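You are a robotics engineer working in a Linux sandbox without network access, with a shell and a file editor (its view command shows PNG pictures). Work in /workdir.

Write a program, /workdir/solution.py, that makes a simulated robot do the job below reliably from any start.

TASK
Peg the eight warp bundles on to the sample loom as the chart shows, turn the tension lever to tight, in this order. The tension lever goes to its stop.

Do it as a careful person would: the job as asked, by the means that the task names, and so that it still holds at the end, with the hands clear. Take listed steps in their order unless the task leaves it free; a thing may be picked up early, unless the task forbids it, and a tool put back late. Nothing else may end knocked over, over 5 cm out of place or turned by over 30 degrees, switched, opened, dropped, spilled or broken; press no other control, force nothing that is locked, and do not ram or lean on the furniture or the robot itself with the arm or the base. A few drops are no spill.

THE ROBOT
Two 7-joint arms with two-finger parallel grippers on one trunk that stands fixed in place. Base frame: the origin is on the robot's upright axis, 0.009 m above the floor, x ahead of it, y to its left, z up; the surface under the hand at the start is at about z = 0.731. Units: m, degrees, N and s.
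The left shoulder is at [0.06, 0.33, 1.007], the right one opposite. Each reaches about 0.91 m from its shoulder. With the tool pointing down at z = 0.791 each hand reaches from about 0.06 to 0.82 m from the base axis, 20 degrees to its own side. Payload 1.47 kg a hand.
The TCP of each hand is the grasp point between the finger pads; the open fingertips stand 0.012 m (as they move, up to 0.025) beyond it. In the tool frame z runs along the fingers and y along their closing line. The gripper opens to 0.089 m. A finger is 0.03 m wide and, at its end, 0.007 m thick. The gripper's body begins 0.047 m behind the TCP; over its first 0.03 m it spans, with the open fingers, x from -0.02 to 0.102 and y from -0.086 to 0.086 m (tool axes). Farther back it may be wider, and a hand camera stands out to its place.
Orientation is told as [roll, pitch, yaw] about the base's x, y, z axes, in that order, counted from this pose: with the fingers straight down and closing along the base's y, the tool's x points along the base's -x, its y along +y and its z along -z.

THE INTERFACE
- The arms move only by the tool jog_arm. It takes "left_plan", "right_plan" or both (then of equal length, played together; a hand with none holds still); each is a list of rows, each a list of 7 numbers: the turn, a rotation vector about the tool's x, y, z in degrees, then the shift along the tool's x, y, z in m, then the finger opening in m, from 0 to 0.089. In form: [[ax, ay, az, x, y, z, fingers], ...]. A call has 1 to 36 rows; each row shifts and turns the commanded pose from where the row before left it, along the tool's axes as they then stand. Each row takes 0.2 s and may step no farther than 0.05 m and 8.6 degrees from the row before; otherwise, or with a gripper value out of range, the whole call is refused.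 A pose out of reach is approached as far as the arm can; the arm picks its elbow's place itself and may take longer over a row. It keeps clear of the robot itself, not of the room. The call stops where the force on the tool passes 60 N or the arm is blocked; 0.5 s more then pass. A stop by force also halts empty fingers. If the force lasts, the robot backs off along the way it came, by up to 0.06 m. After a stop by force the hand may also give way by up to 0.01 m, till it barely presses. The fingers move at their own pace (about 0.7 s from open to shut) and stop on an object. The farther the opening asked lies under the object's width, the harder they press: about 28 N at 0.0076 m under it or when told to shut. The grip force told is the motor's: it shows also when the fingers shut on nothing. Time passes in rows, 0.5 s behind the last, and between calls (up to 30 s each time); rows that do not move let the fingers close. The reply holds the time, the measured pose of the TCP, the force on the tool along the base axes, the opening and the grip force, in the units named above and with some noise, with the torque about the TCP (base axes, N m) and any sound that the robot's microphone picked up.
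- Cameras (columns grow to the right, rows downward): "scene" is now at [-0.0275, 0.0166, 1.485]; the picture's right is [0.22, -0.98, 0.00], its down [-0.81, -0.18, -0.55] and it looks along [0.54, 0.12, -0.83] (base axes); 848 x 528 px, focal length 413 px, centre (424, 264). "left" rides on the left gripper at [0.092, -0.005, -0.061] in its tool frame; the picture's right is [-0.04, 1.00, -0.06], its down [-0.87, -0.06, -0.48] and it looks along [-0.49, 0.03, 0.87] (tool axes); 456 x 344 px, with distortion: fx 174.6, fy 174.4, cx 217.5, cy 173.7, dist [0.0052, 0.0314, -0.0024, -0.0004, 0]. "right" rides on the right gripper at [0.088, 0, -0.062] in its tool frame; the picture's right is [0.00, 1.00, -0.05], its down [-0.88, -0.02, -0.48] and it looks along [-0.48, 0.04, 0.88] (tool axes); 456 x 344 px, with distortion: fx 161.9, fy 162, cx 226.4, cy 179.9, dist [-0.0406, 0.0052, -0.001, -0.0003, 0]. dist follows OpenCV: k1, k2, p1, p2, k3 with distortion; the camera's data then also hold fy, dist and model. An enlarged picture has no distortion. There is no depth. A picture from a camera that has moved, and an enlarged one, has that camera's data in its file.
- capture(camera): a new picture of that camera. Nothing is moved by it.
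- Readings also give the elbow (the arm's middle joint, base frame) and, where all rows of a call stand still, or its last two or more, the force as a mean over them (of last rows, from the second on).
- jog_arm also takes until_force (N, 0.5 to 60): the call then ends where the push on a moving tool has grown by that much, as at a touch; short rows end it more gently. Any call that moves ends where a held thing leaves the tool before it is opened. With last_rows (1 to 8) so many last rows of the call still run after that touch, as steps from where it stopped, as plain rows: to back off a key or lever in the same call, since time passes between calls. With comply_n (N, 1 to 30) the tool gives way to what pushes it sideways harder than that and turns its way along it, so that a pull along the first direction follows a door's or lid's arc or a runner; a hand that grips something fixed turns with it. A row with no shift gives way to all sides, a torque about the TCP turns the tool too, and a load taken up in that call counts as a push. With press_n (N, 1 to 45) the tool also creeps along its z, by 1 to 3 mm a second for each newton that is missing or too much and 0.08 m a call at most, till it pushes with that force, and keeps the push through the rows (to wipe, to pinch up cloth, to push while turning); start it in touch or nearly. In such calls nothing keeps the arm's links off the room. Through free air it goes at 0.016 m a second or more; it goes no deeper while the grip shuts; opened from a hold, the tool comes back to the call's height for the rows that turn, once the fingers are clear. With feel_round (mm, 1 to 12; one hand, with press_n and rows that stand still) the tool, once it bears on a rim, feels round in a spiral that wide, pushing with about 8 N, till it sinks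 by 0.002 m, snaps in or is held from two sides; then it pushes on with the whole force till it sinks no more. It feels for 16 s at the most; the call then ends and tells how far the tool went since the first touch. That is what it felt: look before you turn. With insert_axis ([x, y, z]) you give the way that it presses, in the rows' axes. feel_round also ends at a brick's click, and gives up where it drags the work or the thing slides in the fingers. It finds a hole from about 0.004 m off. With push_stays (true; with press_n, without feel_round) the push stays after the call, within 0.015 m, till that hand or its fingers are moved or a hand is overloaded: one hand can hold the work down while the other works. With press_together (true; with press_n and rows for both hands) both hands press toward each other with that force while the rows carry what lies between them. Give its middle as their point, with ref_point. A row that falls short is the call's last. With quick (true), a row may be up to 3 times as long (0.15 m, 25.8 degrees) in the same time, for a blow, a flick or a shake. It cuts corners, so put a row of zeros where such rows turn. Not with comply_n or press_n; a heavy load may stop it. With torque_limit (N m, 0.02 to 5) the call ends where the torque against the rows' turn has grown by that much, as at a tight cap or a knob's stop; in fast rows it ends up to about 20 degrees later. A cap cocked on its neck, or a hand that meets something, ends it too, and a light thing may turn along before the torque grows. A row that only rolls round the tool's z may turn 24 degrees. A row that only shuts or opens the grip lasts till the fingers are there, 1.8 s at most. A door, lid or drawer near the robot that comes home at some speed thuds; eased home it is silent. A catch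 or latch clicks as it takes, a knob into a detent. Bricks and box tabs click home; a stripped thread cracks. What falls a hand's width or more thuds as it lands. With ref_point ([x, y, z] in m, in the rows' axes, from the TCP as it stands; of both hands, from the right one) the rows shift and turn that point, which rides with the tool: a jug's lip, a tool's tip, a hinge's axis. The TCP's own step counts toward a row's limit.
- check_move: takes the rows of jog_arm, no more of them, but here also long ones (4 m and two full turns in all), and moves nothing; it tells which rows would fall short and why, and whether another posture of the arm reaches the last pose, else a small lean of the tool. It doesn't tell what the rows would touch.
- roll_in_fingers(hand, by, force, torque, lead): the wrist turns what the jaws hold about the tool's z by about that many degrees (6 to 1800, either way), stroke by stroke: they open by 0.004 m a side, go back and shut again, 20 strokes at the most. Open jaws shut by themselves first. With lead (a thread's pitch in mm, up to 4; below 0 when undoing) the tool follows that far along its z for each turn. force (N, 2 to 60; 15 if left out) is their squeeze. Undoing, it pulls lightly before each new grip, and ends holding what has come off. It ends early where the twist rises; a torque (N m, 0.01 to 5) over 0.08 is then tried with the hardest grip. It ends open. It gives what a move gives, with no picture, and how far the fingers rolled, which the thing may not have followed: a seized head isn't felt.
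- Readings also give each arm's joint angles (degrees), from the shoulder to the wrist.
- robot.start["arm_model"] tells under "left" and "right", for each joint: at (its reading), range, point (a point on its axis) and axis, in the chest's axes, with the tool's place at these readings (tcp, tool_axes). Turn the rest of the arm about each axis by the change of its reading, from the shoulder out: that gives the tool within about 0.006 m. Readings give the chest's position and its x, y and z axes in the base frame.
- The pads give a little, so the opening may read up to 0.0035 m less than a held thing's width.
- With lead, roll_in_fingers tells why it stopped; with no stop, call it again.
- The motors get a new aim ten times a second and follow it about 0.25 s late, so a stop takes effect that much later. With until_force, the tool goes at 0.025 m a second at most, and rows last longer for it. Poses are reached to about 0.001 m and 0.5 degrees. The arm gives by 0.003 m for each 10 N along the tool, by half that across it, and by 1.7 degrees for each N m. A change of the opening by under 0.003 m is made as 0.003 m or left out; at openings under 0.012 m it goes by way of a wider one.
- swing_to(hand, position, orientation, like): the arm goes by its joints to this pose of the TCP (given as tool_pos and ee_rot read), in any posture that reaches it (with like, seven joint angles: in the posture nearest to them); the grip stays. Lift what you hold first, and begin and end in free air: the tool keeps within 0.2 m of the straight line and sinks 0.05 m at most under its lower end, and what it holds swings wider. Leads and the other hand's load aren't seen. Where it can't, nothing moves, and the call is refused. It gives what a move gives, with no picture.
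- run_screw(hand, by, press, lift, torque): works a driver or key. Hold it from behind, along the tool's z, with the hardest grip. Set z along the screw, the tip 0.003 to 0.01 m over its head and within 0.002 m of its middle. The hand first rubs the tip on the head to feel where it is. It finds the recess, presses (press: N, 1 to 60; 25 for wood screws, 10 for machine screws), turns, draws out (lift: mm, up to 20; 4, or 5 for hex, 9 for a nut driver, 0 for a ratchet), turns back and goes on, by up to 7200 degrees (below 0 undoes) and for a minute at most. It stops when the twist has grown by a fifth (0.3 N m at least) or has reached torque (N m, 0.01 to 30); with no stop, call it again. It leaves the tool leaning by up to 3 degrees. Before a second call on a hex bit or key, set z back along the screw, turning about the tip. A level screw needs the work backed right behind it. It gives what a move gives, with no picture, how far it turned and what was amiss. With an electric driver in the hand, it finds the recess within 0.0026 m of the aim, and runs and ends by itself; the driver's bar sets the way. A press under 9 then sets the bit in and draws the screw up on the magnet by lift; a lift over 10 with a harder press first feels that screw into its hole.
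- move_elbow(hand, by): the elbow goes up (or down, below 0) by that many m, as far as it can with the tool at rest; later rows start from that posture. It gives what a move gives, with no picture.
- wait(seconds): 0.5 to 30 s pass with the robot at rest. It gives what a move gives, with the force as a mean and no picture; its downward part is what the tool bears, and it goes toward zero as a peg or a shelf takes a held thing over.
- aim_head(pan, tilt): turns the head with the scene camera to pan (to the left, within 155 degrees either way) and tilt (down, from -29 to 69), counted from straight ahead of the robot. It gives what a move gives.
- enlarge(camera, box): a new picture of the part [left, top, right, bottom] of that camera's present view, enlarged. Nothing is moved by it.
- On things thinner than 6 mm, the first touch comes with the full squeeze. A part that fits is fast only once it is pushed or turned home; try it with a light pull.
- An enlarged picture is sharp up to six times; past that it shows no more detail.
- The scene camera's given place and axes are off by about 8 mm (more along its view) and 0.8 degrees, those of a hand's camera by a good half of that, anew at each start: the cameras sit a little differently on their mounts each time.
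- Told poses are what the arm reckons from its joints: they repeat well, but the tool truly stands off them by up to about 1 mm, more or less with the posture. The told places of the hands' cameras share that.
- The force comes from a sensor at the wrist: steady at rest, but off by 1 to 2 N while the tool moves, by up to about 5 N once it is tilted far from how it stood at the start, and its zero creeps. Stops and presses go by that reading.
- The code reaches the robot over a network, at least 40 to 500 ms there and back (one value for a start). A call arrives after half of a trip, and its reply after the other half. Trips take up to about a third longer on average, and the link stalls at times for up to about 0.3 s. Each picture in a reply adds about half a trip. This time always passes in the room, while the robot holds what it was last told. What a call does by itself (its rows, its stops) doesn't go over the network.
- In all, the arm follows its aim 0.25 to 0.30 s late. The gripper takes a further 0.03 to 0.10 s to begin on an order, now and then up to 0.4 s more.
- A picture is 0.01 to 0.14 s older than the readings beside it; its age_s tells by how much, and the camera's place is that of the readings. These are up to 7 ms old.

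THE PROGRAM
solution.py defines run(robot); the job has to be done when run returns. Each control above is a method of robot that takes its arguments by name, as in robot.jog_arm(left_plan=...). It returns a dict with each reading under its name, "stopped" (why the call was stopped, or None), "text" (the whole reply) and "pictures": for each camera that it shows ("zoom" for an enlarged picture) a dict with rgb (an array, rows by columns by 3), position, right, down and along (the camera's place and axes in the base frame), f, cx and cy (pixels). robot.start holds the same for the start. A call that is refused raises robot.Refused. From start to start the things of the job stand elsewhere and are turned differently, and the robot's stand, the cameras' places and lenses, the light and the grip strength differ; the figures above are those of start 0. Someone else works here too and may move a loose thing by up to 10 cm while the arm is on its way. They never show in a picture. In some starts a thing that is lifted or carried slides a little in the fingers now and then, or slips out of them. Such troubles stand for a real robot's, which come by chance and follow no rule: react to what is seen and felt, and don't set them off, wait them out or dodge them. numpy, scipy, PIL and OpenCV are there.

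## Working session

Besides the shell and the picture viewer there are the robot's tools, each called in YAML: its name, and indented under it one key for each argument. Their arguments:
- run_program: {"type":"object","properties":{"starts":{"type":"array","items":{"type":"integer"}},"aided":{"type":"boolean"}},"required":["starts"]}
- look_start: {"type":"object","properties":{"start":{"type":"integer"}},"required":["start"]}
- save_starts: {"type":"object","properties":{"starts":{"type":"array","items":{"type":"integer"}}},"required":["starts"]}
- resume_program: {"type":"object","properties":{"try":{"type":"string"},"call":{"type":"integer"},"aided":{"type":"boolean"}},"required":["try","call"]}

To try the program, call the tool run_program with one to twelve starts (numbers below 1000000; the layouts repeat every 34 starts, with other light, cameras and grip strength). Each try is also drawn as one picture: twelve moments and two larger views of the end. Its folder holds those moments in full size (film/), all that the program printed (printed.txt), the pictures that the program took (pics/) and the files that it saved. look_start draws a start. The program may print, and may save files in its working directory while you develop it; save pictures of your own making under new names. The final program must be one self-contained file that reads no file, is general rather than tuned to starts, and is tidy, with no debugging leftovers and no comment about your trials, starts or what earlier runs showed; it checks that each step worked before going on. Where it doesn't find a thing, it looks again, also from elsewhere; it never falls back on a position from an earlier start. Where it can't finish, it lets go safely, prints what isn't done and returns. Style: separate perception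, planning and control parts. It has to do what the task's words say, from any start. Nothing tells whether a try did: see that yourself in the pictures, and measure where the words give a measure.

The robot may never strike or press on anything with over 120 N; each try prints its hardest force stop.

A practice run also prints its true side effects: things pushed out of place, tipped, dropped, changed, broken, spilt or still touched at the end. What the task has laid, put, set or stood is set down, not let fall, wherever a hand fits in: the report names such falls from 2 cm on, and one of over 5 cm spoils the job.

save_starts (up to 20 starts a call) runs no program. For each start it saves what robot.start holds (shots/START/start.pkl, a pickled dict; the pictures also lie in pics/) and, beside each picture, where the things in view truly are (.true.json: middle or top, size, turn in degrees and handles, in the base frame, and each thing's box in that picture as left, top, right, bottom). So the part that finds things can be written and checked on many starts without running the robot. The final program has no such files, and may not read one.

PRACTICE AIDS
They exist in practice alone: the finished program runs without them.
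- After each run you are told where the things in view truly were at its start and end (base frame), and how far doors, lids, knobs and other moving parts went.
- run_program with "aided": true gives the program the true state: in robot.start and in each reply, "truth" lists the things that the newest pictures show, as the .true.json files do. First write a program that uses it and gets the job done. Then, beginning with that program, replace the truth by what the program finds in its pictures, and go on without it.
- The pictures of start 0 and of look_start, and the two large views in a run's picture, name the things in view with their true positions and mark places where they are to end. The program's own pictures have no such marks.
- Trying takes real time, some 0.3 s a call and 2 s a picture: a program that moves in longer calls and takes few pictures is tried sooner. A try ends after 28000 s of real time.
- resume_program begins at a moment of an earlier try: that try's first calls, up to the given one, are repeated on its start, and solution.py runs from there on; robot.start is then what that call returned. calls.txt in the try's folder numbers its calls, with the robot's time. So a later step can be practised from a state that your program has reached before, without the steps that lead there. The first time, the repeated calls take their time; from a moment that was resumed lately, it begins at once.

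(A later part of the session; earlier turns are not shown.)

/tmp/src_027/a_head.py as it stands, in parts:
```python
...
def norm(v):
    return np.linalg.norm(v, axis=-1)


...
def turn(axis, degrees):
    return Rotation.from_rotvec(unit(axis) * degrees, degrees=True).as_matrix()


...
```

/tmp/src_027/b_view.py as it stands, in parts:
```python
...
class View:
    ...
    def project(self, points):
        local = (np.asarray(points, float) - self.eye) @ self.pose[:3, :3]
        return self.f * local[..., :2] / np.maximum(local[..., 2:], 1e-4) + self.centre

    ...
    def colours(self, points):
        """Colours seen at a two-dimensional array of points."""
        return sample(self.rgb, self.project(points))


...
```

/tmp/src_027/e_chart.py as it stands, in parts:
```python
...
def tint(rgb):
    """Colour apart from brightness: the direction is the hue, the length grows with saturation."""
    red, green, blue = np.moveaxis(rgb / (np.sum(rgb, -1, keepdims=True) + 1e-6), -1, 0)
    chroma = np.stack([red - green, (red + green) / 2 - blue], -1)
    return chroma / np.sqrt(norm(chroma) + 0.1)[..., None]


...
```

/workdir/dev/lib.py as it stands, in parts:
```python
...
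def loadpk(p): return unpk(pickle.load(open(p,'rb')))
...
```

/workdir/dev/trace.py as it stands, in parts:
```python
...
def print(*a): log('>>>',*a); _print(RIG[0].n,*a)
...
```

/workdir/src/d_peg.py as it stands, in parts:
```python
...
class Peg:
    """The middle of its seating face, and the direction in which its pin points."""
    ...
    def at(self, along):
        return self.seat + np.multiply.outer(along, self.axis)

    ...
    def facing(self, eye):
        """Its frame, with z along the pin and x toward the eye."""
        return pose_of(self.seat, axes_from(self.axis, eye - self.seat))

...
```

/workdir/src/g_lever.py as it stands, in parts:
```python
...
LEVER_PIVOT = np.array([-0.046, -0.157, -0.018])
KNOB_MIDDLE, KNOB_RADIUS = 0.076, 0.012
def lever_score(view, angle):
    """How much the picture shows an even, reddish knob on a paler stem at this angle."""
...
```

```bash
cd /workdir; cat src/t_job.py; cat dev/trace.py; cat build.sh
```

```text
# ======================================================================================
# Control: the tension lever
# ======================================================================================

def sight_lever(hand, loom):
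    target = apply(loom.frame, LEVER_PIVOT + 0.045 * Z)
    for tilt, toward in ((45, 95), (55, 85), (40, 70), (35, 45)):
        goal = hand.viewpoint(target, 0.26, loom.yaw + 90.0, tilt, loom.yaw + toward)
        if hand.kinematics.ease(goal) < 8.0 or not hand.swing(goal):
            continue
        angle = lever_angle(hand.look(target, 0.09).within(loom.frame))
        if angle is not None:
            return angle
    raise Trouble("the tension lever was not found")


def pull_lever(hand, loom, angle):
    """Draw the lever by its knob toward tight till it goes no farther. Returns the angle of its stop."""
    def reached():
        x, _, z = loom.local(apply(hand.pose, KNOB_IN_HAND)) - LEVER_PIVOT
        return heading([z, x])

    def beside(angle, height):
        return lever_pose(loom, angle) @ pose_of(KNOB_IN_HAND * Y - height * Z)

    hand.opening = ASTRIDE
    insist(hand.carry(within_reach(hand.kinematics, beside(angle, 0.15))) and hand.move(beside(angle, 0.05), step=0.025)
           and hand.move(beside(angle, 0.0), step=0.005, until_force=8.0), "the hand was stopped short of the lever")
    free_force, angles, loads = hand.force, [], []
    for aim in np.arange(angle + 4.0, -60.0, -2.0):
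        insist(hand.move(lever_pose(loom, aim), loaded=True), "the lever could not be turned")
        angles.append(reached())
        loads.append(norm(hand.force - free_force))
        stands = len(angles) > 5 and angles[-6] - angles[-1] < 3.5 and loads[-1] - loads[-6] > 8.0
        if stands and angles[-1] < 0.0 or loads[-1] > HARDEST_PUSH:
            break
    hand.move(beside(angles[-1], 0.0), beside(angles[-1], 0.07), step=0.015)
    insist(stands and angles[-1] < 0.0, "the lever did not come to its stop")
    return angles[-1]


def tighten(rig, loom):
    hand = rig.right
    park(rig.left)
    stop = pull_lever(hand, loom, sight_lever(hand, loom))
    hand.move(shifted(hand.aim, 0.1 * Z), opening=WIDE_OPEN)
    insist(sight_lever(hand, loom) < stop + 7.0, "the lever went back from its stop")


# ======================================================================================
# The job
# ======================================================================================

MOST_SETBACKS = 8   # in a row


class Job:
    """What is known and what is done so far."""

    def __init__(self, rig):
        self.rig, self.strung, self.is_tight = rig, set(), False
        self.loom = self.palette = self.table = self.station = None

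    def next_step(self):
        if self.table is None:
            self.look_round()
        elif len(self.strung) < LANES:
            self.string_one()
        else:
            tighten(self.rig, self.loom)
            self.is_tight = True

    def look_round(self):
        loom = locate_loom(self.rig.left)
        self.rig.left.kinematics.fence = loom.frame @ pose_of(BENCH_END * Y)
        self.loom = measure_loom(self.rig, loom)
        self.palette = study_chart(self.rig.left, self.loom)
        self.table = Table(self.rig, self.loom, self.palette, self.strung)
        self.station = Station(self.rig, self.loom)

    def string_one(self):
        self.table.fetch()
        for _ in range(4):
            lane = int(nearest_lane(self.station.take_both_pegs(), self.palette)[0])
            insist(lane not in self.strung, "the bundle's colour is that of a lane that is done")
            sockets = share_out(self.rig.hands, self.loom, lane)
            if peg_on(self.rig, sockets):
                are_home = [make_sure(hand, socket) for hand, socket in sockets.items()]
                self.rig.move({hand: [within_reach(hand.kinematics, shifted(hand.aim, 0.12 * (Z + hand.side * Y)))]
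                               for hand in sockets})
                insist(all(are_home), f"a peg of lane {lane + 1} is not home")
                self.strung.add(lane)
                return
        raise Trouble("the pegs did not go into their holes")

    def free_hands(self):
        """Lay down what is held, and get both hands up and empty."""
        if all(hand.has_peg for hand in self.rig.hands):
            self.station.let_hang(self.rig.left)
        for hand in sorted(self.rig.hands, key=lambda hand: hand.has_peg):
            if hand.has_peg:
                park(hand.other)
                self.table.lay_down(hand)
            withdraw(hand)
            hand.move(within_reach(hand.kinematics, at_height(hand.aim, max(hand.aim[2, 3], ROUGH_BAR_HEIGHT + 0.22))))

    def report(self):
        lanes = [str(lane + 1) for lane in range(LANES) if lane not in self.strung]
        if lanes:
            print(f"Not done: lanes {', '.join(lanes)} are not pegged on.")
        print("All bundles are pegged on and the lever is at tight." if self.is_tight else "Not done: the lever is not at tight.")


def run(robot):
    job, setbacks = Job(Rig(robot)), 0
    while not job.is_tight and setbacks < MOST_SETBACKS:
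        setbacks = 0 if attempt(job.next_step) else setbacks + 1
        if setbacks:
            attempt(job.free_hands)
    for hand in job.rig.hands:
        attempt(park, hand)
    job.report()


# ---- development tracing ----
import pickle, time, functools, traceback
np.set_printoptions(precision=4, suppress=True, linewidth=200)
RIG=[None]; OUT=[]
_print=print; TROUBLES=[]
def log(*a):
    with open('log.txt','a') as f: _print(f"[{getattr(RIG[0],'n',0)} t={RIG[0].readings['t']:.0f}]",*a,file=f)
def print(*a): log('>>>',*a); _print(RIG[0].n,*a)
def pk(o):
    if isinstance(o,View): return dict(view=1,rgb=np.clip(o.rgb,0,255).astype(np.uint8),pose=o.pose,f=o.f,centre=o.centre)
    if isinstance(o,(list,tuple)): return [pk(x) for x in o]
    if isinstance(o,dict): return {k:pk(x) for k,x in o.items()}
    return o
def keep(tag,o): pickle.dump(pk(o),open(f"d_{RIG[0].n:04d}_{tag}.pkl",'wb'))
def hook(owner,name,after=None,before=None):
    g=globals(); f=g[name] if owner is None else getattr(owner,name)
    def w(*a,**k):
        if before: before(*a,**k)
        r=f(*a,**k)
        if after: after(r,*a,**k)
        return r
    g.__setitem__(name,w) if owner is None else setattr(owner,name,w)
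import sys
def who(n=3):
    f=sys._getframe(n)
    while f.f_code.co_name in ('w','move','grip','carry','<lambda>','<genexpr>','move_over','swing'): f=f.f_back
    return f.f_code.co_name
def _call(r,rig,control,**k):
    RIG[0]=rig; rig.n=getattr(rig,'n',0)+1
    h=[l for l in r['text'].split('\n') if l.startswith('heard')]
    if r.get('stopped') or h: log('  !',who(),control,r.get('stopped'),h,[(x.width,x.force) for x in rig.hands])
hook(Rig,'call',_call)
def _at(hand,reply,loaded=False):
    if not loaded and not reply['stopped'] and not hand.is_at(hand.aim): log('  ! astray',who(),hand.name,hand.pose[:3,3]-hand.aim[:3,3],rotvec(hand.aim[:3,:3].T@hand.pose[:3,:3]),hand.joints,reply['text'][:200].replace('\n','|'))
hook(Hand,'arrived',before=_at)
def _seek(r,view,guesses,*a):
    log('  seek',who(),round(r[1],2),r[0].seat,r[0].axis.round(2),'gap',round(r[0].gap(guesses[0])*1000,1)); keep('peg_'+who(),[view,r[0].seat,r[0].axis,r[1]])
hook(None,'seek_peg',_seek)
def _fb(r,view,pegs,pal): log('survey',{b.lane:(len(b.pegs),int(b.shows.sum()),b.under or '') for b in r}); keep('survey',[view,[(p.seat,p.axis) for p in pegs],pal,np.ones(3)])
hook(None,'find_bundles',_fb)
def _kind(g): return 'CORD' if not g.peg else 'END' if g.opening>0.04 else 'head' if g.opening<0.03 else 'HEAD'
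hook(None,'find_by_cord',lambda r,v,a,l,c:log('by cord',l,r and (int(r.shows.sum()),r.cord.mean(0))))
def _lp(loom,angle):
    f=sys._getframe(2)
    if f.f_code.co_name=='beside' and f.f_locals['height']==0.07:
        l=f.f_back.f_locals; log('loads',' '.join(f'{a:.1f}:{b:.0f}' for a,b in zip(l['angles'],l['loads'])))
hook(None,'lever_pose',before=_lp)
hook(None,'sight_holes',lambda r,v,l:log('  holes',len(r)))
hook(None,'find_loom',lambda r,v,l:log('  find_loom',r and r.numbers()))
hook(None,'read_chart',lambda r,v:(log('  chart',None if r is None else r.round().astype(int).tolist()),keep('chart',v)))
hook(Table,'choose',lambda r,t:log('CHOOSE lane',r[1].lane,_kind(r[0]),round(r[0].cost,2),r[0].pose[:3,3],r[0].pose[:3,2].round(2)))
def _la(r,t,h,g): log('  again',_kind(r),round(r.cost,2),r.pose[:3,3],r.pose[:3,2].round(2))
hook(Table,'look_again',_la)
hook(Hand,'feel_toward',lambda r,h,goal,step,f,most:log('  felt',r,((h.pose[:3,3]-goal[:3,3])*1000).round(1),h.force-f))
hook(Hand,'let_go',before=lambda h,o:who() in ('pinch','lift','catch') and (log('  LET GO',who(),h.width,h.force),keep('view_fail',h.enlarge([0,0,456,344]))))
hook(Table,'pinch',lambda r,t,h,*a:log('pinched',h.width,h.held and h.held.at(HEAD_MIDDLE),h.force))
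hook(Table,'hangs_alone',lambda r,t,h,b:r or log('HOOKED'))
hook(Table,'look_out',lambda r,t,h,*a:h.has_peg and (log('  hook check',len(r[1])),keep('view_hook',r[0])))
hook(Table,'lay_down',lambda r,t,h:log('laid down',t.loom.local(h.pose[:3,3])))
hook(Station,'catch',lambda r,s,h:log('catch',h.name,h.width,'length',round(s.length,3),h.joints.round()))
hook(Station,'let_hang',lambda r,s,h:log('let_hang',h.name,h.width))
hook(Station,'inspect',lambda r,s:log('inspect',r,[h.held and (round(angle_between(h.held.axis,HELD.axis)),((h.held.at(HEAD_MIDDLE)-HELD.at(HEAD_MIDDLE))*1000).round(1)) for h in s.rig.hands]))
hook(None,'share_out',lambda r,hands,loom,lane:log('LANE',lane,[(h.name,loom.local(s.hole)[0].round(2),round(s.yaw-loom.yaw)) for h,s in r.items()]))
hook(None,'enter',lambda r,h,s,f:log('enter',h.name,r,((apply(h.pose,h.held.at(PIN_TIP))-s.hole)*1000).round(1),h.force-f))
hook(None,'is_seated',lambda r,v,h:log('seated' if r else 'NOT SEATED'))
hook(None,'press_home',lambda r,h,s:log('PRESS',h.name,r))
hook(None,'refit_held',lambda r,v,h:log('refit','FAILED' if r is h else ((r.seat-h.seat)*1000).round(1)))
def _look(r,h,*a):
    w=who()
    if w in ('bring_over','sits'): keep('view_'+w,[r,h.pose,h.held and [h.held.seat,h.held.axis],a[0]])
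hook(Hand,'look',_look)
def _ch(r,v,g):
    if who()=='bring_over': log('hole',None if r is None else ((r-g)*1000).round(1))
hook(None,'centre_hole',_ch)
hook(Hand,'relax',before=lambda h,f:who()=='push_down' and log('  push',h.name,(h.force-f).round(),'z',round(h.pose[2,3]*1000,1),'clicks',h.rig.clicks))
hook(None,'lever_angle',lambda r,v:(log('lever',r),keep('lever',v)))
hook(None,'pull_lever',lambda r,*a:log('stop at',r))
hook(None,'measure_loom',lambda r,rig,l:(log('loom',r.numbers()),keep('loom',[r.numbers(),[h.correction for h in rig.hands]])))
cd /workdir; cat src/[a-z]_*.py "$@" > solution.py; python3 -B -c "import solution"
```

```bash
cd /workdir; cat dev/lib.py; cat > /tmp/c2.py <<'E'
exec(open('/workdir/dev/lib.py').read())
import PIL.Image as I
ims=[]
for run,k in (('027_start39',0),('027_start39',1),('027_start37',0),('027_start37',1),('027_start34',1),('027_start45',1)):
    f=sorted(glob.glob('/workdir/runs/'+run+'/d_*_lever.pkl'))[k]
    v=loadpk(f); im=np.ascontiguousarray(np.clip(v.rgb,0,255).astype(np.uint8))
    lv=Peg(LEVER_PIVOT, turn(Y,35 if k==0 else -25)@Z)
    for p in v.project(lv.at(np.array([0,0.02,0.045,0.065,0.076,0.087]))): cv2.circle(im,tuple(int(x) for x in p[:2]),2,(0,255,0),-1)
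    ims.append(cv2.resize(im,(450,int(450*im.shape[0]/im.shape[1]))))
h=max(i.shape[0] for i in ims); ims=[np.pad(i,((0,h-i.shape[0]),(0,0),(0,0))) for i in ims]
I.fromarray(np.vstack([np.hstack(ims[:3]),np.hstack(ims[3:])])).save('/tmp/m.png')
E
rm -f /tmp/m.png; python3 /tmp/c2.py; sed -n 1,94p src/b_view.py
```

```text
import glob, pickle, sys, os, time, json
for _f in sorted(glob.glob('/workdir/src/[a-z]_*.py')): exec(compile(open(_f).read(), _f, 'exec'))
from PIL import Image
np.set_printoptions(precision=4, suppress=True, linewidth=200)
def unpk(o):
    if isinstance(o,dict) and o.get('view')==1: return View(o['rgb'].astype(np.float32),o['pose'],o['f'],o['centre'])
    if isinstance(o,list): return [unpk(x) for x in o]
    if isinstance(o,dict): return {k:unpk(x) for k,x in o.items()}
    return o
def loadpk(p): return unpk(pickle.load(open(p,'rb')))
def u8(a):
    a=np.clip(a,0,255).astype(np.uint8)
    return np.ascontiguousarray(np.repeat(a[...,None],3,2) if a.ndim==2 else a)
def show(ims,cols=None,path='/tmp/m.png',maxw=1800,labels=None):
    ims=[u8(i) for i in ims]; cols=cols or len(ims)
    h=max(i.shape[0] for i in ims); w=max(i.shape[1] for i in ims)
    W=np.zeros((h*((len(ims)+cols-1)//cols),w*cols,3),np.uint8)
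    for k,i in enumerate(ims):
        if labels: cv2.putText(i,str(labels[k]),(2,14),0,0.5,(255,255,0),1)
        W[(k//cols)*h:(k//cols)*h+i.shape[0],(k%cols)*w:(k%cols)*w+i.shape[1]]=i
    im=Image.fromarray(W)
    if im.width>maxw: im=im.resize((maxw,int(im.height*maxw/im.width)),Image.LANCZOS)
    im.save(path)
def pic(path):
    d=json.load(open(path[:-4]+'.json')); d['rgb']=np.array(Image.open(path).convert('RGB')); return view_of(d)
def survey(s):
    """Survey of dev start s with corrected camera poses."""
    new=s in (4,6,7,8,10); d=loadpk(f'/workdir/runs/{"009" if new else "008"}_start{s}/survey.pkl')
    def fix(o,c):
        if isinstance(o,View): o.pose=o.pose@c
        elif isinstance(o,list): [fix(x,c) for x in o]
    for k,v in d.items():
        if isinstance(k,tuple) and k[1] in ('left','right') and not new: fix(v,d['corr'][k[1]])
    for h in d['sight']: fix(d['sight'][h],d['corr'][h])
    d['loom']=Loom.from_numbers(d['loom']); return d
def plane(v,frame,ax,const,r0,r1,res=0.0005,grid=0.02):
    """Rectify on a plane of the frame; ax=(vertical axis, horizontal axis)."""
    a=np.arange(r0[1],r0[0],-res); b=np.arange(r1[0],r1[1],res); P=np.full((len(a),len(b),3),const,float)
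    P[...,ax[0]]=a[:,None]; P[...,ax[1]]=b[None,:]; W=apply(frame,P); im=u8(v.colours(W)*v.shows(W)[...,None])
    for g in np.arange(-1,1,grid):
        i=int(round((r0[1]-g)/res)); j=int(round((g-r1[0])/res))
        if 0<=i<len(a): im[i,::4]=(0,255,255); cv2.putText(im,str(round(g*1000)),(0,i),0,0.35,(255,255,0),1)
        if 0<=j<len(b): im[::4,j]=(0,255,255); cv2.putText(im,str(round(g*1000)),(j,10),0,0.35,(255,255,0),1)
    return im
def drawpeg(v,pegs,size=450,margin=0.012,inner=True):
    pegs=pegs if isinstance(pegs,list) else [pegs]
    px=v.project(pegs[0].ends); c=px.mean(0); r=(0.026+margin)*v.f/((pegs[0].seat-v.eye)@v.pose[:3,2]); k=size/(2*r)
    M=np.array([[k,0,size/2-k*c[0]],[0,k,size/2-k*c[1]]]); im=u8(cv2.warpAffine(v.rgb,M,(size,size),flags=cv2.INTER_CUBIC))
    for p,col in zip(pegs,[(0,255,0),(255,0,0),(0,128,255)]*9):
        for q in v.project(peg_edges(p,v.eye,inner)[0])@M[:,:2].T+M[:,2]: cv2.circle(im,tuple(int(x) for x in np.clip(np.round(q*4),-9999,9999)),4,col,-1,cv2.LINE_AA,2)
    return im
def survey2(s):
    d=loadpk(f'/workdir/runs/017_start{s}/survey.pkl'); d['loom']=Loom.from_numbers(d['loom']); return d
DEV=[0,1,2,3,5,6,7,8,9,10,11]
# ======================================================================================
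# Perception: pictures
# ======================================================================================

@dataclass
class View:
    """A picture without distortion; the pose's axes are its right, down and along."""
    rgb: np.ndarray
    pose: np.ndarray
    f: float
    centre: np.ndarray

    @property
    def eye(self):
        return self.pose[:3, 3]

    def seen_from(self, pose):
        return View(self.rgb, pose, self.f, self.centre)

    def within(self, frame):
        """The same picture, for points given in this frame."""
        return self.seen_from(inverse(frame) @ self.pose)

    def project(self, points):
        local = (np.asarray(points, float) - self.eye) @ self.pose[:3, :3]
        return self.f * local[..., :2] / np.maximum(local[..., 2:], 1e-4) + self.centre

    def rays(self, pixels):
        flat = (np.asarray(pixels, float) - self.centre) / self.f
        return unit(np.concatenate([flat, np.ones_like(flat[..., :1])], -1) @ self.pose[:3, :3].T)

    def on_level(self, pixels, z):
        rays = self.rays(pixels)
        return self.eye + rays * ((z - self.eye[2]) / rays[..., 2])[..., None]

    def shows(self, points, margin=0.0):
        pixels = self.project(points)
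        return np.all((pixels >= margin) & (pixels <= np.array(self.rgb.shape[1::-1]) - 1 - margin), -1)

    def colours(self, points):
        """Colours seen at a two-dimensional array of points."""
        return sample(self.rgb, self.project(points))


def sample(image, pixels):
    return cv2.remap(image, np.clip(pixels, -9.0, 9999.0).astype(np.float32), None, cv2.INTER_LINEAR,
                     borderMode=cv2.BORDER_REPLICATE)


def blur(image, sigma):
    return cv2.GaussianBlur(image.astype(np.float32), (0, 0), sigma)


def disc(radius):
    ticks = np.arange(-int(radius), int(radius) + 1)
    return (norm(lattice(ticks, ticks)) <= radius).astype(np.uint8)


def peaks(score, spacing, least):
    """Row and column of the local maxima, best first."""
    found = np.argwhere((score >= ndimage.maximum_filter(score, spacing)) & (score > least))
    return found[np.argsort(-score[tuple(found.T)])]


def camera_pose(picture):
    axes = np.column_stack([picture["right"], picture["down"], picture["along"]])
    return pose_of(picture["position"], Rotation.from_matrix(axes).as_matrix())


def view_of(picture):
    return View(picture["rgb"].astype(np.float32), camera_pose(picture), float(picture["f"]),
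                np.array([picture["cx"], picture["cy"]]) - 0.5)


def stitch(whole, parts):
    """One sharp view from a wide picture and enlargements of its parts, evened out in exposure."""
    scale = min(part.f for part in parts) / whole.f

    def spread(view, image):
        zoom = scale * whole.f / view.f
        matrix = np.column_stack([zoom * np.eye(2), scale * whole.centre - zoom * view.centre])
        return cv2.warpAffine(image, matrix, tuple(int(scale * (n - 1)) for n in whole.rgb.shape[1::-1]))

    base = spread(whole, whole.rgb)
    rgb = base.copy()
    for part in parts:
        inside = cv2.erode(spread(part, np.ones(part.rgb.shape[:2], np.float32)), disc(3)) > 0.99
        sharp = spread(part, part.rgb)[inside]
        ranks = np.linspace(1, 99, 15)
        levels = [np.r_[0.0, np.percentile(pixels, ranks), 400.0] for pixels in (sharp, base[inside])]
        rgb[inside] = np.interp(sharp, *levels)
    return View(rgb, whole.pose, scale * whole.f, scale * whole.centre)
```

View /tmp/m.png

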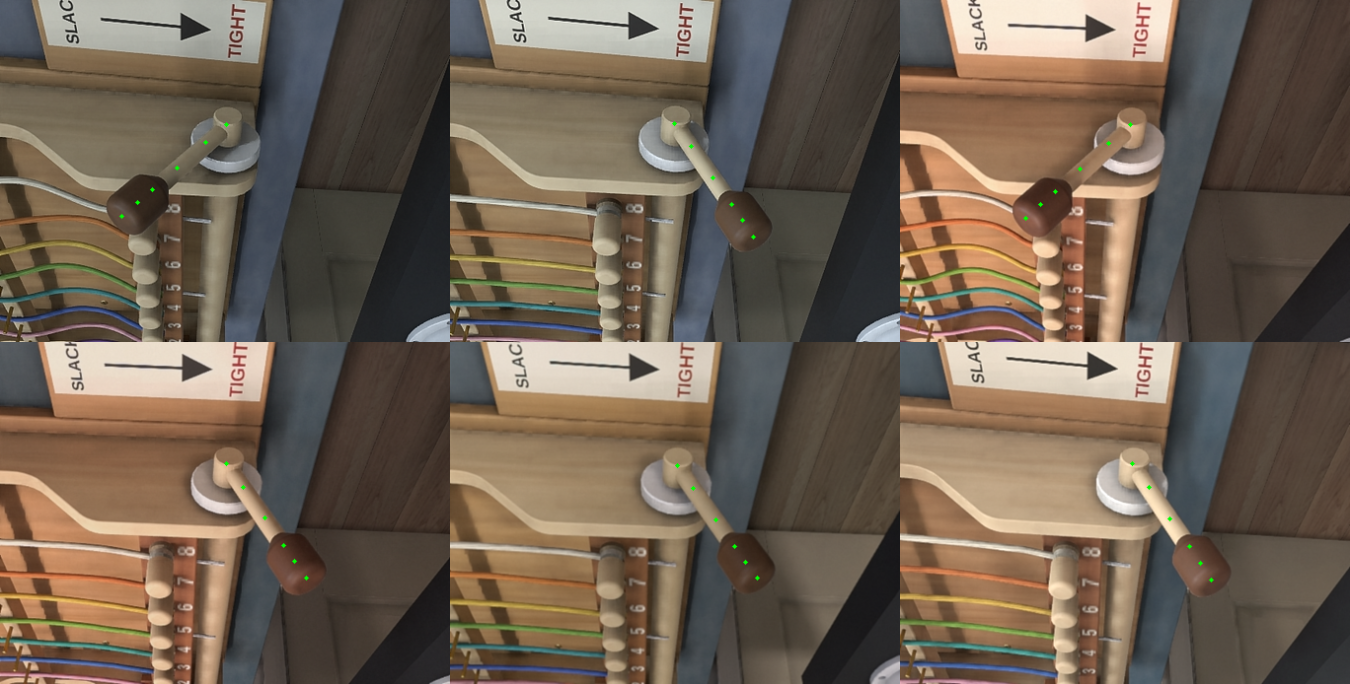

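```bash
cd /workdir; cat > /tmp/c3.py <<'E'
exec(open('/workdir/dev/lib.py').read())
def parts(view, angle, r=0.0055):
    lever = Peg(LEVER_PIVOT, turn(Y, angle) @ Z)
    def strip(first,last,radius):
        across = np.outer(radius * np.array([-1.3, -0.7, 0.0, 0.7, 1.3]), lever.facing(view.eye)[:3, 1])
        return view.colours(lever.at(np.linspace(first,last, 9))[:, None] + across)
    rgb=strip(KNOB_MIDDLE-0.011,KNOB_MIDDLE+0.011,KNOB_RADIUS)
    st=np.sqrt(strip(0.02,0.052,r))
    e=np.minimum(norm(st[:,[0,-1]]-st[:,[1,-2]]),2.0).mean(0)
    return lever_score(view,angle), e.min(), e.mean()
angles=np.arange(-50.0,61.0); S=[];T=[];N=[]
for run in sorted(glob.glob('/workdir/runs/02[34567]*')):
    for k,f in enumerate(sorted(glob.glob(run+'/d_*_lever.pkl'))[:2]):
        v=loadpk(f); S.append([parts(v,a) for a in angles]); T.append(35 if k==0 else -25); N.append(f)
S=np.array(S);T=np.array(T)
for w in ((1,0,0),(1,1,0),(1,2,0),(1,0,1),(1,0,2),(1,0,3),(1,1,1),(1,2,2),(0,1,1)):
  for sg in (1.5,2.5):
    s=ndimage.gaussian_filter1d(S@np.array(w),sg,axis=1); e=angles[s.argmax(1)]-T
    m=[x[abs(angles-t)<8].max()-x[abs(angles-t)>8].max() for x,t in zip(s,T)]
    fp=[x[abs(angles-t)>15].max() for x,t in zip(s,T)]
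    print(w,sg,len(e),np.sort(e[T>0])[[0,1,-2,-1]],np.sort(e[T<0])[[0,1,2,-3,-2,-1]],'top',np.sort(s.max(1))[:3].round(1),'margin',np.sort(m)[:3].round(2),'false',np.sort(fp)[-2:].round(1))
E
python3 /tmp/c3.py
```

```text
(1, 0, 0) 1.5 71 [-2. -2.  1.  3.] [-11.  -1.  -1.   1.   2.   8.] top [2.1 2.2 2.4] margin [-0.33  0.14  0.16] false [2.9 2.9]
(1, 0, 0) 2.5 71 [-2. -2.  0.  2.] [-11.  -2.  -1.   1.   2.   2.] top [1.8 1.9 2. ] margin [-0.14  0.04  0.23] false [2.6 2.8]
(1, 1, 0) 1.5 71 [-2. -2.  1.  3.] [-1.  0.  0.  2.  8.  8.] top [3.2 3.7 3.9] margin [0.09 0.12 0.17] false [3.9 3.9]
(1, 1, 0) 2.5 71 [-3. -3.  1.  2.] [-1.  0.  0.  3.  6.  8.] top [3.  3.2 3.4] margin [0.06 0.11 0.42] false [3.5 3.5]
(1, 2, 0) 1.5 71 [-3. -2.  1.  3.] [-1.  0.  0.  8.  8.  9.] top [4.4 5.1 5.4] margin [-0.07  0.01  0.19] false [5.1 5.3]
(1, 2, 0) 2.5 71 [-3. -3.  1.  2.] [-1.  0.  0.  6.  8.  8.] top [4.2 4.7 4.8] margin [-0.12  0.1   0.18] false [4.7 4.7]
(1, 0, 1) 1.5 71 [-2. -2.  1.  3.] [-11.  -1.  -1.   2.   2.   8.] top [3.6 4.  4. ] margin [-0.05  0.17  0.19] false [4. 4.]
(1, 0, 1) 2.5 71 [-2. -2.  1.  2.] [-11.  -1.  -1.   2.   3.   7.] top [3.4 3.4 3.7] margin [-0.13  0.12  0.47] false [3.6 3.6]
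(1, 0, 2) 1.5 71 [-2. -2.  1.  3.] [-1.  0.  0.  2.  2.  8.] top [5.1 5.6 5.7] margin [0.11 0.11 0.2 ] false [5.3 5.5]
(1, 0, 2) 2.5 71 [-3. -2.  1.  2.] [-1.  0.  0.  3.  5.  7.] top [4.9 5.  5.3] margin [0.08 0.14 0.34] false [4.8 4.9]
(1, 0, 3) 1.5 71 [-2. -2.  1.  3.] [-1.  0.  0.  7.  8. 10.] top [6.6 6.7 7.2] margin [-0.06  0.08  0.18] false [6.5 6.9]
(1, 0, 3) 2.5 71 [-3. -2.  1.  2.] [-1.  0.  0.  5.  7.  9.] top [6.2 6.4 6.5] margin [-0.06  0.15  0.18] false [6.1 6.3]
(1, 1, 1) 1.5 71 [-2. -2.  1.  3.] [-1.  0.  0.  2.  7.  8.] top [4.7 5.3 5.6] margin [0.02 0.06 0.18] false [5.2 5.4]
(1, 1, 1) 2.5 71 [-3. -3.  1.  2.] [-1.  0.  0.  5.  8.  8.] top [4.5 4.9 5. ] margin [-0.08  0.12  0.26] false [4.7 4.7]
(1, 2, 2) 1.5 71 [-3. -3.  1.  4.] [-1.  0.  0.  8.  9.  9.] top [7.2 7.8 8.1] margin [-0.33 -0.04  0.24] false [8.  8.2]
(1, 2, 2) 2.5 71 [-3. -3.  1.  2.] [0. 0. 0. 8. 8. 9.] top [6.7 7.2 7.2] margin [-0.25  0.02  0.12] false [7.5 7.6]
(0, 1, 1) 1.5 71 [-37. -37.   0.   1.] [-1.  1.  1. 10. 10. 12.] top [2.5 2.5 2.5] margin [-1.06 -1.03 -0.88] false [3.2 3.3]
(0, 1, 1) 2.5 71 [-85. -70.   0.   1.] [ 1.  2.  2. 11. 12. 12.] top [2.4 2.4 2.5] margin [-0.96 -0.93 -0.89] false [3.1 3.2]
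```

```bash
cd /workdir; grep -n "def tint" -A6 src/*.py; cat > /tmp/c3.py <<'E'
exec(open('/workdir/dev/lib.py').read())
def parts(view, angle, r=0.0055):
    lever = Peg(LEVER_PIVOT, turn(Y, angle) @ Z)
    def strip(first,last,radius):
        across = np.outer(radius * np.array([-1.3, -0.7, 0.0, 0.7, 1.3]), lever.facing(view.eye)[:3, 1])
        return view.colours(lever.at(np.linspace(first,last, 9))[:, None] + across)
    rgb=strip(0.02,0.05,r); st=np.sqrt(rgb)
    e=np.minimum(norm(st[:,[0,-1]]-st[:,[1,-2]]),2.0).mean(0)
    t=tint(rgb[:,1:-1])
    return lever_score(view,angle), e.mean(), np.minimum(10*(t[...,0]-t[...,2]),2.5).mean(), -10*norm(t-t[0].mean(0)).mean()
angles=np.arange(-50.0,61.0); S=[];T=[];N=[]
for run in sorted(glob.glob('/workdir/runs/02[34567]*')):
    for k,f in enumerate(sorted(glob.glob(run+'/d_*_lever.pkl'))[:2]):
        v=loadpk(f); S.append([parts(v,a) for a in angles]); T.append(35 if k==0 else -25); N.append(f)
S=np.array(S);T=np.array(T)
for w in ((1,0,0,0),(1,0,.5,0),(1,0,1,0),(1,1,1,0),(1,1,.5,0),(1,2,1,0),(1,1,0,1),(1,1,0,2),(1,1,.5,1)):
  for sg in (1.5,2.5):
    s=ndimage.gaussian_filter1d(S@np.array(w),sg,axis=1); e=angles[s.argmax(1)]-T
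    m=[x[abs(angles-t)<8].max()-x[abs(angles-t)>8].max() for x,t in zip(s,T)]
    fp=[x[abs(angles-t)>15].max() for x,t in zip(s,T)]
    print(w,sg,len(e),np.sort(e[T>0])[[0,1,-2,-1]],np.sort(e[T<0])[[0,1,2,-3,-2,-1]],'top',np.sort(s.max(1))[:3].round(1),'margin',np.sort(m)[:3].round(2),'false',np.sort(fp)[-2:].round(1))
E
python3 /tmp/c3.py
```

```text
src/e_chart.py:8:def tint(rgb):
src/e_chart.py-9-    """Colour apart from brightness: the direction is the hue, the length grows with saturation."""
src/e_chart.py-10-    red, green, blue = np.moveaxis(rgb / (np.sum(rgb, -1, keepdims=True) + 1e-6), -1, 0)
src/e_chart.py-11-    chroma = np.stack([red - green, (red + green) / 2 - blue], -1)
src/e_chart.py-12-    return chroma / np.sqrt(norm(chroma) + 0.1)[..., None]
src/e_chart.py-13-
src/e_chart.py-14-Traceback (most recent call last):
  File "/tmp/c3.py", line 14, in <module>
    v=loadpk(f); S.append([parts(v,a) for a in angles]); T.append(35 if k==0 else -25); N.append(f)
                           ~~~~~^^^^^
  File "/tmp/c3.py", line 10, in parts
    return lever_score(view,angle), e.mean(), np.minimum(10*(t[...,0]-t[...,2]),2.5).mean(), -10*norm(t-t[0].mean(0)).mean()
                                                                      ~^^^^^^^
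IndexError: index 2 is out of bounds for axis 2 with size 2
```

```bash
cd /workdir; sed -i 's/10\*(t\[...,0\]-t\[...,2\])/10*t[...,1]/' /tmp/c3.py; python3 /tmp/c3.py
```

```text
(1, 0, 0, 0) 1.5 71 [-2. -2.  1.  3.] [-11.  -1.  -1.   1.   2.   8.] top [2.1 2.2 2.4] margin [-0.33  0.14  0.16] false [2.9 2.9]
(1, 0, 0, 0) 2.5 71 [-2. -2.  0.  2.] [-11.  -2.  -1.   1.   2.   2.] top [1.8 1.9 2. ] margin [-0.14  0.04  0.23] false [2.6 2.8]
(1, 0, 0.5, 0) 1.5 71 [-2. -2.  1.  3.] [-1. -1.  0.  1.  2.  8.] top [2.7 3.1 3.3] margin [0.06 0.19 0.38] false [3.8 3.8]
(1, 0, 0.5, 0) 2.5 71 [-2. -2.  1.  2.] [-4. -1. -1.  1.  1.  2.] top [2.5 2.9 2.9] margin [0.05 0.25 0.44] false [3.4 3.5]
(1, 0, 1, 0) 1.5 71 [-2. -2.  1.  3.] [-1.  0.  0.  1.  2.  2.] top [3.3 3.9 4.1] margin [0.33 0.35 0.42] false [4.8 4.9]
(1, 0, 1, 0) 2.5 71 [-2. -2.  1.  2.] [-1. -1.  0.  1.  2.  2.] top [3.1 3.6 3.8] margin [0.31 0.41 0.43] false [4.4 4.5]
(1, 1, 1, 0) 1.5 71 [-2. -2.  1.  3.] [-1.  0.  0.  2.  2.  8.] top [5.1 5.5 5.8] margin [0.19 0.33 0.59] false [6.  6.1]
(1, 1, 1, 0) 2.5 71 [-3. -2.  1.  2.] [-1.  0.  0.  2.  2.  7.] top [4.7 5.3 5.3] margin [0.18 0.27 0.47] false [5.6 5.6]
(1, 1, 0.5, 0) 1.5 71 [-2. -2.  1.  3.] [-1.  0.  0.  2.  2.  8.] top [4.5 4.6 5. ] margin [0.18 0.24 0.35] false [5. 5.]
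(1, 1, 0.5, 0) 2.5 71 [-3. -2.  1.  2.] [-1.  0.  0.  2.  3.  7.] top [4.2 4.4 4.6] margin [0.15 0.26 0.48] false [4.6 4.6]
(1, 2, 1, 0) 1.5 71 [-2. -2.  1.  3.] [-1.  0.  0.  2.  2.  8.] top [6.9 7.  7.6] margin [0.19 0.32 0.48] false [7.2 7.3]
(1, 2, 1, 0) 2.5 71 [-3. -2.  1.  2.] [0. 0. 0. 3. 3. 7.] top [6.6 6.8 7.1] margin [0.18 0.19 0.55] false [6.8 6.8]
(1, 1, 0, 1) 1.5 71 [-2. -2.  1.  3.] [-1.  0.  0.  2.  2.  2.] top [3.1 3.4 3.5] margin [0.28 0.35 0.43] false [3.3 3.3]
(1, 1, 0, 1) 2.5 71 [-3. -2.  1.  2.] [-1.  0.  0.  2.  2.  2.] top [2.9 2.9 3. ] margin [0.23 0.26 0.53] false [2.8 2.9]
(1, 1, 0, 2) 1.5 71 [-2. -2.  1.  3.] [-1.  0.  0.  2.  2.  2.] top [2.6 3.  3. ] margin [0.38 0.51 0.77] false [2.6 2.6]
(1, 1, 0, 2) 2.5 71 [-3. -3.  1.  2.] [0. 0. 0. 2. 2. 3.] top [2.3 2.4 2.5] margin [0.22 0.57 0.59] false [2.2 2.2]
(1, 1, 0.5, 1) 1.5 71 [-2. -2.  1.  3.] [-1.  0.  0.  2.  2.  2.] top [4.  4.  4.7] margin [0.35 0.49 0.53] false [4.3 4.3]
(1, 1, 0.5, 1) 2.5 71 [-3. -2.  1.  2.] [0. 0. 0. 2. 2. 3.] top [3.6 3.8 4. ] margin [0.24 0.34 0.53] false [3.9 3.9]
```

```bash
cd /workdir; sed -i 's/^for w in .*/for w in ((1,0,0,0),(1,0,1,0),(1,0,0,2),(1,0,1,1),(1,1,0,2),(1,1,.5,2),(1,1,1,2),(1,.5,.5,2)):/; s/fp=\[x\[abs(angles-t)>15\].max()/fp=[x[abs(angles-t)>15].max()-x.max()/' /tmp/c3.py; python3 /tmp/c3.py; cat src/r_fetch.py
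```

```text
(1, 0, 0, 0) 1.5 71 [-2. -2.  1.  3.] [-11.  -1.  -1.   1.   2.   8.] top [2.1 2.2 2.4] margin [-0.33  0.14  0.16] false [-0.5 -0.4]
(1, 0, 0, 0) 2.5 71 [-2. -2.  0.  2.] [-11.  -2.  -1.   1.   2.   2.] top [1.8 1.9 2. ] margin [-0.14  0.04  0.23] false [-0.4 -0. ]
(1, 0, 1, 0) 1.5 71 [-2. -2.  1.  3.] [-1.  0.  0.  1.  2.  2.] top [3.3 3.9 4.1] margin [0.33 0.35 0.42] false [-1.  -0.9]
(1, 0, 1, 0) 2.5 71 [-2. -2.  1.  2.] [-1. -1.  0.  1.  2.  2.] top [3.1 3.6 3.8] margin [0.31 0.41 0.43] false [-0.9 -0.9]
(1, 0, 0, 2) 1.5 71 [-2. -2.  1.  3.] [-1.  0.  0.  2.  2.  2.] top [1.1 1.3 1.3] margin [0.44 0.57 0.59] false [-1.2 -1. ]
(1, 0, 0, 2) 2.5 71 [-3. -2.  1.  2.] [-1.  0.  0.  2.  2.  2.] top [0.7 0.8 0.9] margin [0.33 0.52 0.7 ] false [-1.1 -0.9]
(1, 0, 1, 1) 1.5 71 [-2. -2.  1.  3.] [-1.  0.  0.  2.  2.  2.] top [2.9 3.4 3.5] margin [0.45 0.55 0.71] false [-1.3 -1.2]
(1, 0, 1, 1) 2.5 71 [-3. -2.  1.  2.] [-1.  0.  0.  2.  2.  3.] top [2.5 3.  3.3] margin [0.37 0.48 0.62] false [-1.3 -1.1]
(1, 1, 0, 2) 1.5 71 [-2. -2.  1.  3.] [-1.  0.  0.  2.  2.  2.] top [2.6 3.  3. ] margin [0.38 0.51 0.77] false [-2.4 -1.6]
(1, 1, 0, 2) 2.5 71 [-3. -3.  1.  2.] [0. 0. 0. 2. 2. 3.] top [2.3 2.4 2.5] margin [0.22 0.57 0.59] false [-2.1 -1.5]
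(1, 1, 0.5, 2) 1.5 71 [-2. -2.  1.  3.] [-1.  0.  0.  2.  2.  2.] top [3.6 3.6 4.1] margin [0.46 0.61 0.81] false [-2.7 -1.9]
(1, 1, 0.5, 2) 2.5 71 [-3. -3.  1.  2.] [0. 0. 0. 2. 2. 3.] top [3.1 3.3 3.5] margin [0.26 0.62 0.67] false [-2.2 -1.8]
(1, 1, 1, 2) 1.5 71 [-2. -2.  1.  3.] [-1.  0.  0.  2.  2.  2.] top [4.2 4.5 4.8] margin [0.55 0.7  0.86] false [-2.8 -2.2]
(1, 1, 1, 2) 2.5 71 [-3. -3.  1.  2.] [0. 0. 0. 2. 2. 3.] top [3.7 4.2 4.3] margin [0.3  0.65 0.78] false [-2.4 -2.1]
(1, 0.5, 0.5, 2) 1.5 71 [-2. -2.  1.  3.] [-1.  0.  0.  2.  2.  2.] top [2.8 2.8 3.3] margin [0.47 0.63 0.72] false [-2.  -1.6]
(1, 0.5, 0.5, 2) 2.5 71 [-3. -3.  1.  2.] [0. 0. 0. 2. 2. 3.] top [2.3 2.6 2.6] margin [0.3  0.58 0.74] false [-1.8 -1.5]
# ======================================================================================
# Control: fetching bundles from the table
# ======================================================================================

# In the loom's frame: x and y looked at, half the width seen, distance, tilt, heading of the tilt.
LOOKOUTS = ((0.12, -0.35, 0.27, 0.44, 0, 0), (0.12, 0.35, 0.27, 0.44, 0, 0), (0.12, 0.01, 0.22, 0.42, 0, 0),
            (0.14, -0.01, 0.17, 0.33, 30, 0), (0.25, -0.22, 0.22, 0.40, 8, 0), (0.25, 0.22, 0.22, 0.42, 8, 0),
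            (-0.02, -0.20, 0.20, 0.36, 15, 45), (-0.02, 0.20, 0.20, 0.36, 15, -45),
            (0.12, -0.55, 0.25, 0.42, 10, -90), (0.12, 0.55, 0.25, 0.42, 25, 90))


class Table:
    """Finds the loose bundles, lifts the one that comes off most easily, and lays bundles down."""

    def __init__(self, rig, loom, palette, strung):
        self.rig, self.loom, self.palette, self.strung = rig, loom, palette, strung
        self.boards, self.pale = {}, np.zeros(PLAN.shape[:2], bool)
        self.views, self.sightings = {}, {}
        self.failures = []

    def hand_for(self, y):
        return self.rig.left if y > 0.0 else self.rig.right

    @property
    def bundles(self):
        return sum(self.sightings.values(), [])

    @property
    def missing(self):
        return set(range(LANES)) - {bundle.lane for bundle in self.bundles} - self.strung

    def cords(self, but_lane=None):
        return np.vstack([np.empty((0, 3))] + [bundle.cord[bundle.shows] for bundle in self.bundles if bundle.lane != but_lane])

    def pegs(self, but_peg=None):
        return [peg for bundle in self.bundles for peg in bundle.pegs if not but_peg or peg.gap(but_peg) > 0.012]

    def terrain(self, but_peg=None, but_cord=None):
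        heights = np.maximum(ground_heights(self.boards.values()), obstacle_heights(self.loom, self.pale, self.strung))
        return Terrain(heights, self.pegs(but_peg), self.cords(but_cord))

    def look_out(self, hand, x, y, half, distance, tilt=0, toward=0):
        """A view of this part of the table and the pegs that lie there."""
        loom = self.loom
        goal = within_reach(hand.kinematics, hand.viewpoint(loom.point(x, y, LYING), distance,
                                                            loom.yaw - 90.0 * hand.side, tilt, loom.yaw + toward))
        if hand.has_peg:
            hand.carry(goal)
        else:
            insist(hand.swing(goal), "a part of the table could not be looked at")
            hand.grip(WIDE_OPEN)
        corners = lattice([x - half, x + half], [y - half, y + half], [LYING]).reshape(-1, 3)
        view = hand.look_sharply(apply(loom.frame, corners)).within(loom.frame)
        pegs = find_pegs(view, footprint(corners) & (~LOOM_AREA | (abs(y) < 0.1)))
        if pegs:
            hand.gains = white_balance(view, pegs)
        return view, pegs

    def survey(self, lookout):
        hand, self.sightings[lookout] = self.hand_for(lookout[1]), []
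        park(hand.other)
        view, pegs = self.look_out(hand, *lookout)
        boards, pale = find_furniture(view, pegs)
        for frame, size in boards:
            self.boards.setdefault(frame[1, 3] > 0.0, (frame, size))
        self.pale |= pale
        bundles, ground = find_bundles(view, pegs, self.palette / hand.gains), ground_heights(self.boards.values())
        for bundle in bundles:
            bundle.pegs = [settled(peg, view.eye, ground) for peg in bundle.pegs]
            bundle.cord = draped(bundle, view.eye, ground)
        self.sightings[lookout] = [bundle for bundle in bundles if bundle.lane not in self.strung]
        self.views[lookout] = view, self.palette / hand.gains

    def seek_cords(self, lookout):
        """Add the bundles of which only the cord is to be seen from this lookout."""
        view, palette = self.views.pop(lookout)
        for lane in self.missing:
            bundle = find_by_cord(view, open_ground(self.pale, self.cords()), lane, palette[lane])
            if bundle:
                bundle.cord = draped(bundle, view.eye, ground_heights(self.boards.values()))
                self.sightings[lookout].append(bundle)

    def surcharge(self, grasp):
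        """What a grasp costs for straining the arm, and for being like those that have failed."""
        kinematics = self.hand_for(grasp.place[1]).kinematics
        for back in (APPROACH, 0.0):
            joints = kinematics.elbow_up(self.loom.frame @ grasp.pose @ pose_of(-back * Z))
            if joints is None or min(kinematics.spare(joints), joints[3] - 10.0) < 12.0:
                return np.inf
        return abs(joints[6] - 60.0) / 500.0 + 2.0 * sum(map(grasp.is_like, self.failures))

    def best_on_peg(self, peg, allowed=lambda grasp: True):
        terrain = self.terrain(but_peg=peg)
        others = np.vstack([self.cords(), *(other.spine for other in self.pegs(but_peg=peg))])
        grasps = end_grasps(peg, terrain, others)
        for opening in (0.026, 0.034):
            grasps += head_grasps(peg, terrain, others, opening)
        return best_grasp(filter(allowed, grasps), terrain, self.surcharge)

    def best_on_cord(self, bundle):
        terrain, others = self.terrain(but_cord=bundle.lane), self.cords(bundle.lane)
        grasps = sum((cord_grasps(bundle, terrain, others, opening) for opening in (0.026, 0.015)), [])
        return best_grasp(grasps, terrain, self.surcharge)

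    def choices(self):
        """The ways to take a bundle, each with its rank: first comes what lies in or by the loom, last what lies under others."""
        choices = []
        for bundle in self.bundles:
            grasps = [self.best_on_peg(peg) for peg in bundle.pegs]
            if all(grasp is None or grasp.cost > 3.0 for grasp in grasps) or runs_through_loom(bundle):
                grasps.append(self.best_on_cord(bundle))
            for grasp in filter(None, grasps):
                x, y, _ = grasp.place
                urgency = 3.5 * np.all(np.abs(bundle.cord[bundle.shows, 1]) < 0.22)
                if runs_through_loom(bundle):
                    urgency = 8.0 - 20.0 * abs(x - RADDLE)
                choices.append((grasp.cost + 4.0 * len(bundle.under) + np.sign(y) - urgency, grasp, bundle))
        return choices

    def choose(self):
        """Look beside the loom, into it if a bundle may lie there, and farther if none can be taken; then choose one."""
        self.views, self.sightings = {}, {}
        for lookout in LOOKOUTS[:4]:
            if self.missing or any(map(runs_through_loom, self.bundles)):
                attempt(self.survey, lookout)
        for lookout in LOOKOUTS[:2]:
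            if lookout in self.views:
                self.seek_cords(lookout)
        choices = self.choices()
        for lookout in LOOKOUTS:
            if lookout not in self.sightings and all(grasp.cost > 7.0 for _, grasp, _ in choices):
                attempt(self.survey, lookout)
                choices = self.choices()
        insist(choices, "no bundle is to be seen that can be taken")
        return min(choices, key=lambda choice: choice[0])[1:]

    def look_again(self, hand, grasp):
        """The grasp, suited to where its peg is seen from close by."""
        def level(peg):
            return [(peg.at(HEAD_MIDDLE) - grasp.place)[2] / 0.003, peg.axis[2] / 0.15]

        view = hand.look(apply(self.loom.frame, grasp.peg.ends), 0.025).within(self.loom.frame)
        peg, share = seek_peg(view, [grasp.peg], 0.012, level)
        peg = settled(peg, view.eye, ground_heights(self.boards.values()))
        insist(share > 0.4 and peg.gap(grasp.peg) < 0.012, "the peg is no longer where it was seen")
        return (self.best_on_peg(peg, lambda other: other.pose[:3, 0] @ grasp.pose[:3, 0] > 0.6)
                or Grasp(shifted(grasp.pose, (peg.at(HEAD_MIDDLE) - grasp.place) * (X + Y)), grasp.opening, peg, grasp.cost))

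    def approach(self, hand, grasp):
        """Bring the hand over a peg or cord; returns the grasp as it is to be made."""
        ready = self.loom.frame @ grasp.pose @ pose_of(-APPROACH * Z)
        above = within_reach(hand.kinematics, at_height(ready, self.loom.frame[2, 3] + 0.18))
        park(hand.other)
        hand.opening = grasp.opening
        insist(hand.carry(above) and hand.move(ready, step=0.025), "the hand was stopped above the bundle")
        return self.look_again(hand, grasp) if grasp.peg else grasp

    def pinch(self, hand, grasp):
        """Close the fingers on a peg or, bearing lightly on the ground, on a cord."""
        goal = self.loom.frame @ grasp.pose
        hand.move(goal @ pose_of(-(APPROACH - 0.01) * Z), opening=grasp.opening)
        free_force = hand.force
        insist(hand.move(goal @ pose_of(-0.012 * Z), step=0.005, until_force=6.0), "the fingers met something on their way down")
        hand.feel_toward(shifted(goal, -(0.001 if grasp.peg else 0.012) * Z), 0.0035, free_force, 4.0)
        insist(hand.pose[2, 3] < goal[2, 3] + 0.007, "the fingers came down on something")
        if grasp.peg:
            hand.close_in(free_force)
        hand.grip(0.0)
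        hand.relax(free_force)
        hand.held = grasp.peg and grasp.peg.moved(inverse(hand.pose) @ self.loom.frame)
        if not (hand.has_peg if grasp.peg else 0.0005 < hand.width < 0.009):
            hand.let_go(grasp.opening)
            raise Trouble("the fingers did not get hold")

    def lift(self, hand, grasp, bundle):
        path = [within_reach(hand.kinematics, self.loom.frame @ pose) for pose in lift_path(grasp, bundle, self.terrain())]
        start = hand.pose
        if not hand.move(*path, step=0.005, until_force=9.0) and hand.width > 0.0005:
            hand.move(path[0], step=0.02)
            hand.move(start, step=0.005, until_force=5.0)
            hand.let_go(grasp.opening)
            raise Trouble("the bundle is caught on something")
        high = within_reach(hand.kinematics, at_height(hand.aim, self.loom.frame[2, 3] + CARRY_HEIGHT))
        insist(hand.width > 0.0005 and hand.move(high, step=0.025, steady=True), "the bundle slipped as it was lifted")

    def hangs_alone(self, hand, bundle):
        """Whether the bundles that lay near the lifted one still have their pegs or their cords on the table."""
        near = [other for other in self.bundles
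                if other.lane != bundle.lane and cKDTree(other.points).query(bundle.points)[0].min() < 0.025]
        if not near:
            return True
        x, y, _ = np.vstack([other.cord for other in [bundle, *near]]).mean(0)
        view, pegs = self.look_out(hand, x, y, 0.28, 0.52)
        palette = self.palette / hand.gains
        lanes = [nearest_lane(peg_colours(view, peg)[1], palette)[0] for peg in pegs]
        return all(lanes.count(other.lane) >= max(len(other.pegs), 1)
                   or cord_shows(view, palette[other.lane], other.cord).mean() > 0.4 for other in near)

    def fetch(self):
        """Lift a bundle by one peg. One that is had by its cord, or takes another along, is first laid on open ground."""
        for _ in range(8):
            grasp, bundle = self.choose()
            hand = self.hand_for(grasp.place[1])
            try:
                grasp = self.approach(hand, grasp)
            finally:
                self.failures.append(grasp)
            self.pinch(hand, grasp)
            self.lift(hand, grasp, bundle)
            if grasp.peg and self.hangs_alone(hand, bundle):
                self.failures.pop()
                return
            self.lay_down(hand)
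        raise Trouble("no bundle could be lifted by itself")

    def lay_down(self, hand):
        """Lay out the bundle that hangs from this hand on open ground, drawing it along so that its pegs lie flat."""
        strip = apply(self.loom.frame, free_strip(self.terrain(), hand.side))
        high, *sinking, down, clear = laying_path(hand, *strip, self.loom.yaw, 0.28 if hand.held else 0.2)
        hand.carry(high)
        hand.move(*sinking, step=0.015)
        hand.move(down, step=0.005, until_force=4.0)
        hand.let_go(hand.width + 0.02)
        hand.move(sinking[-1], clear, step=0.02)
```

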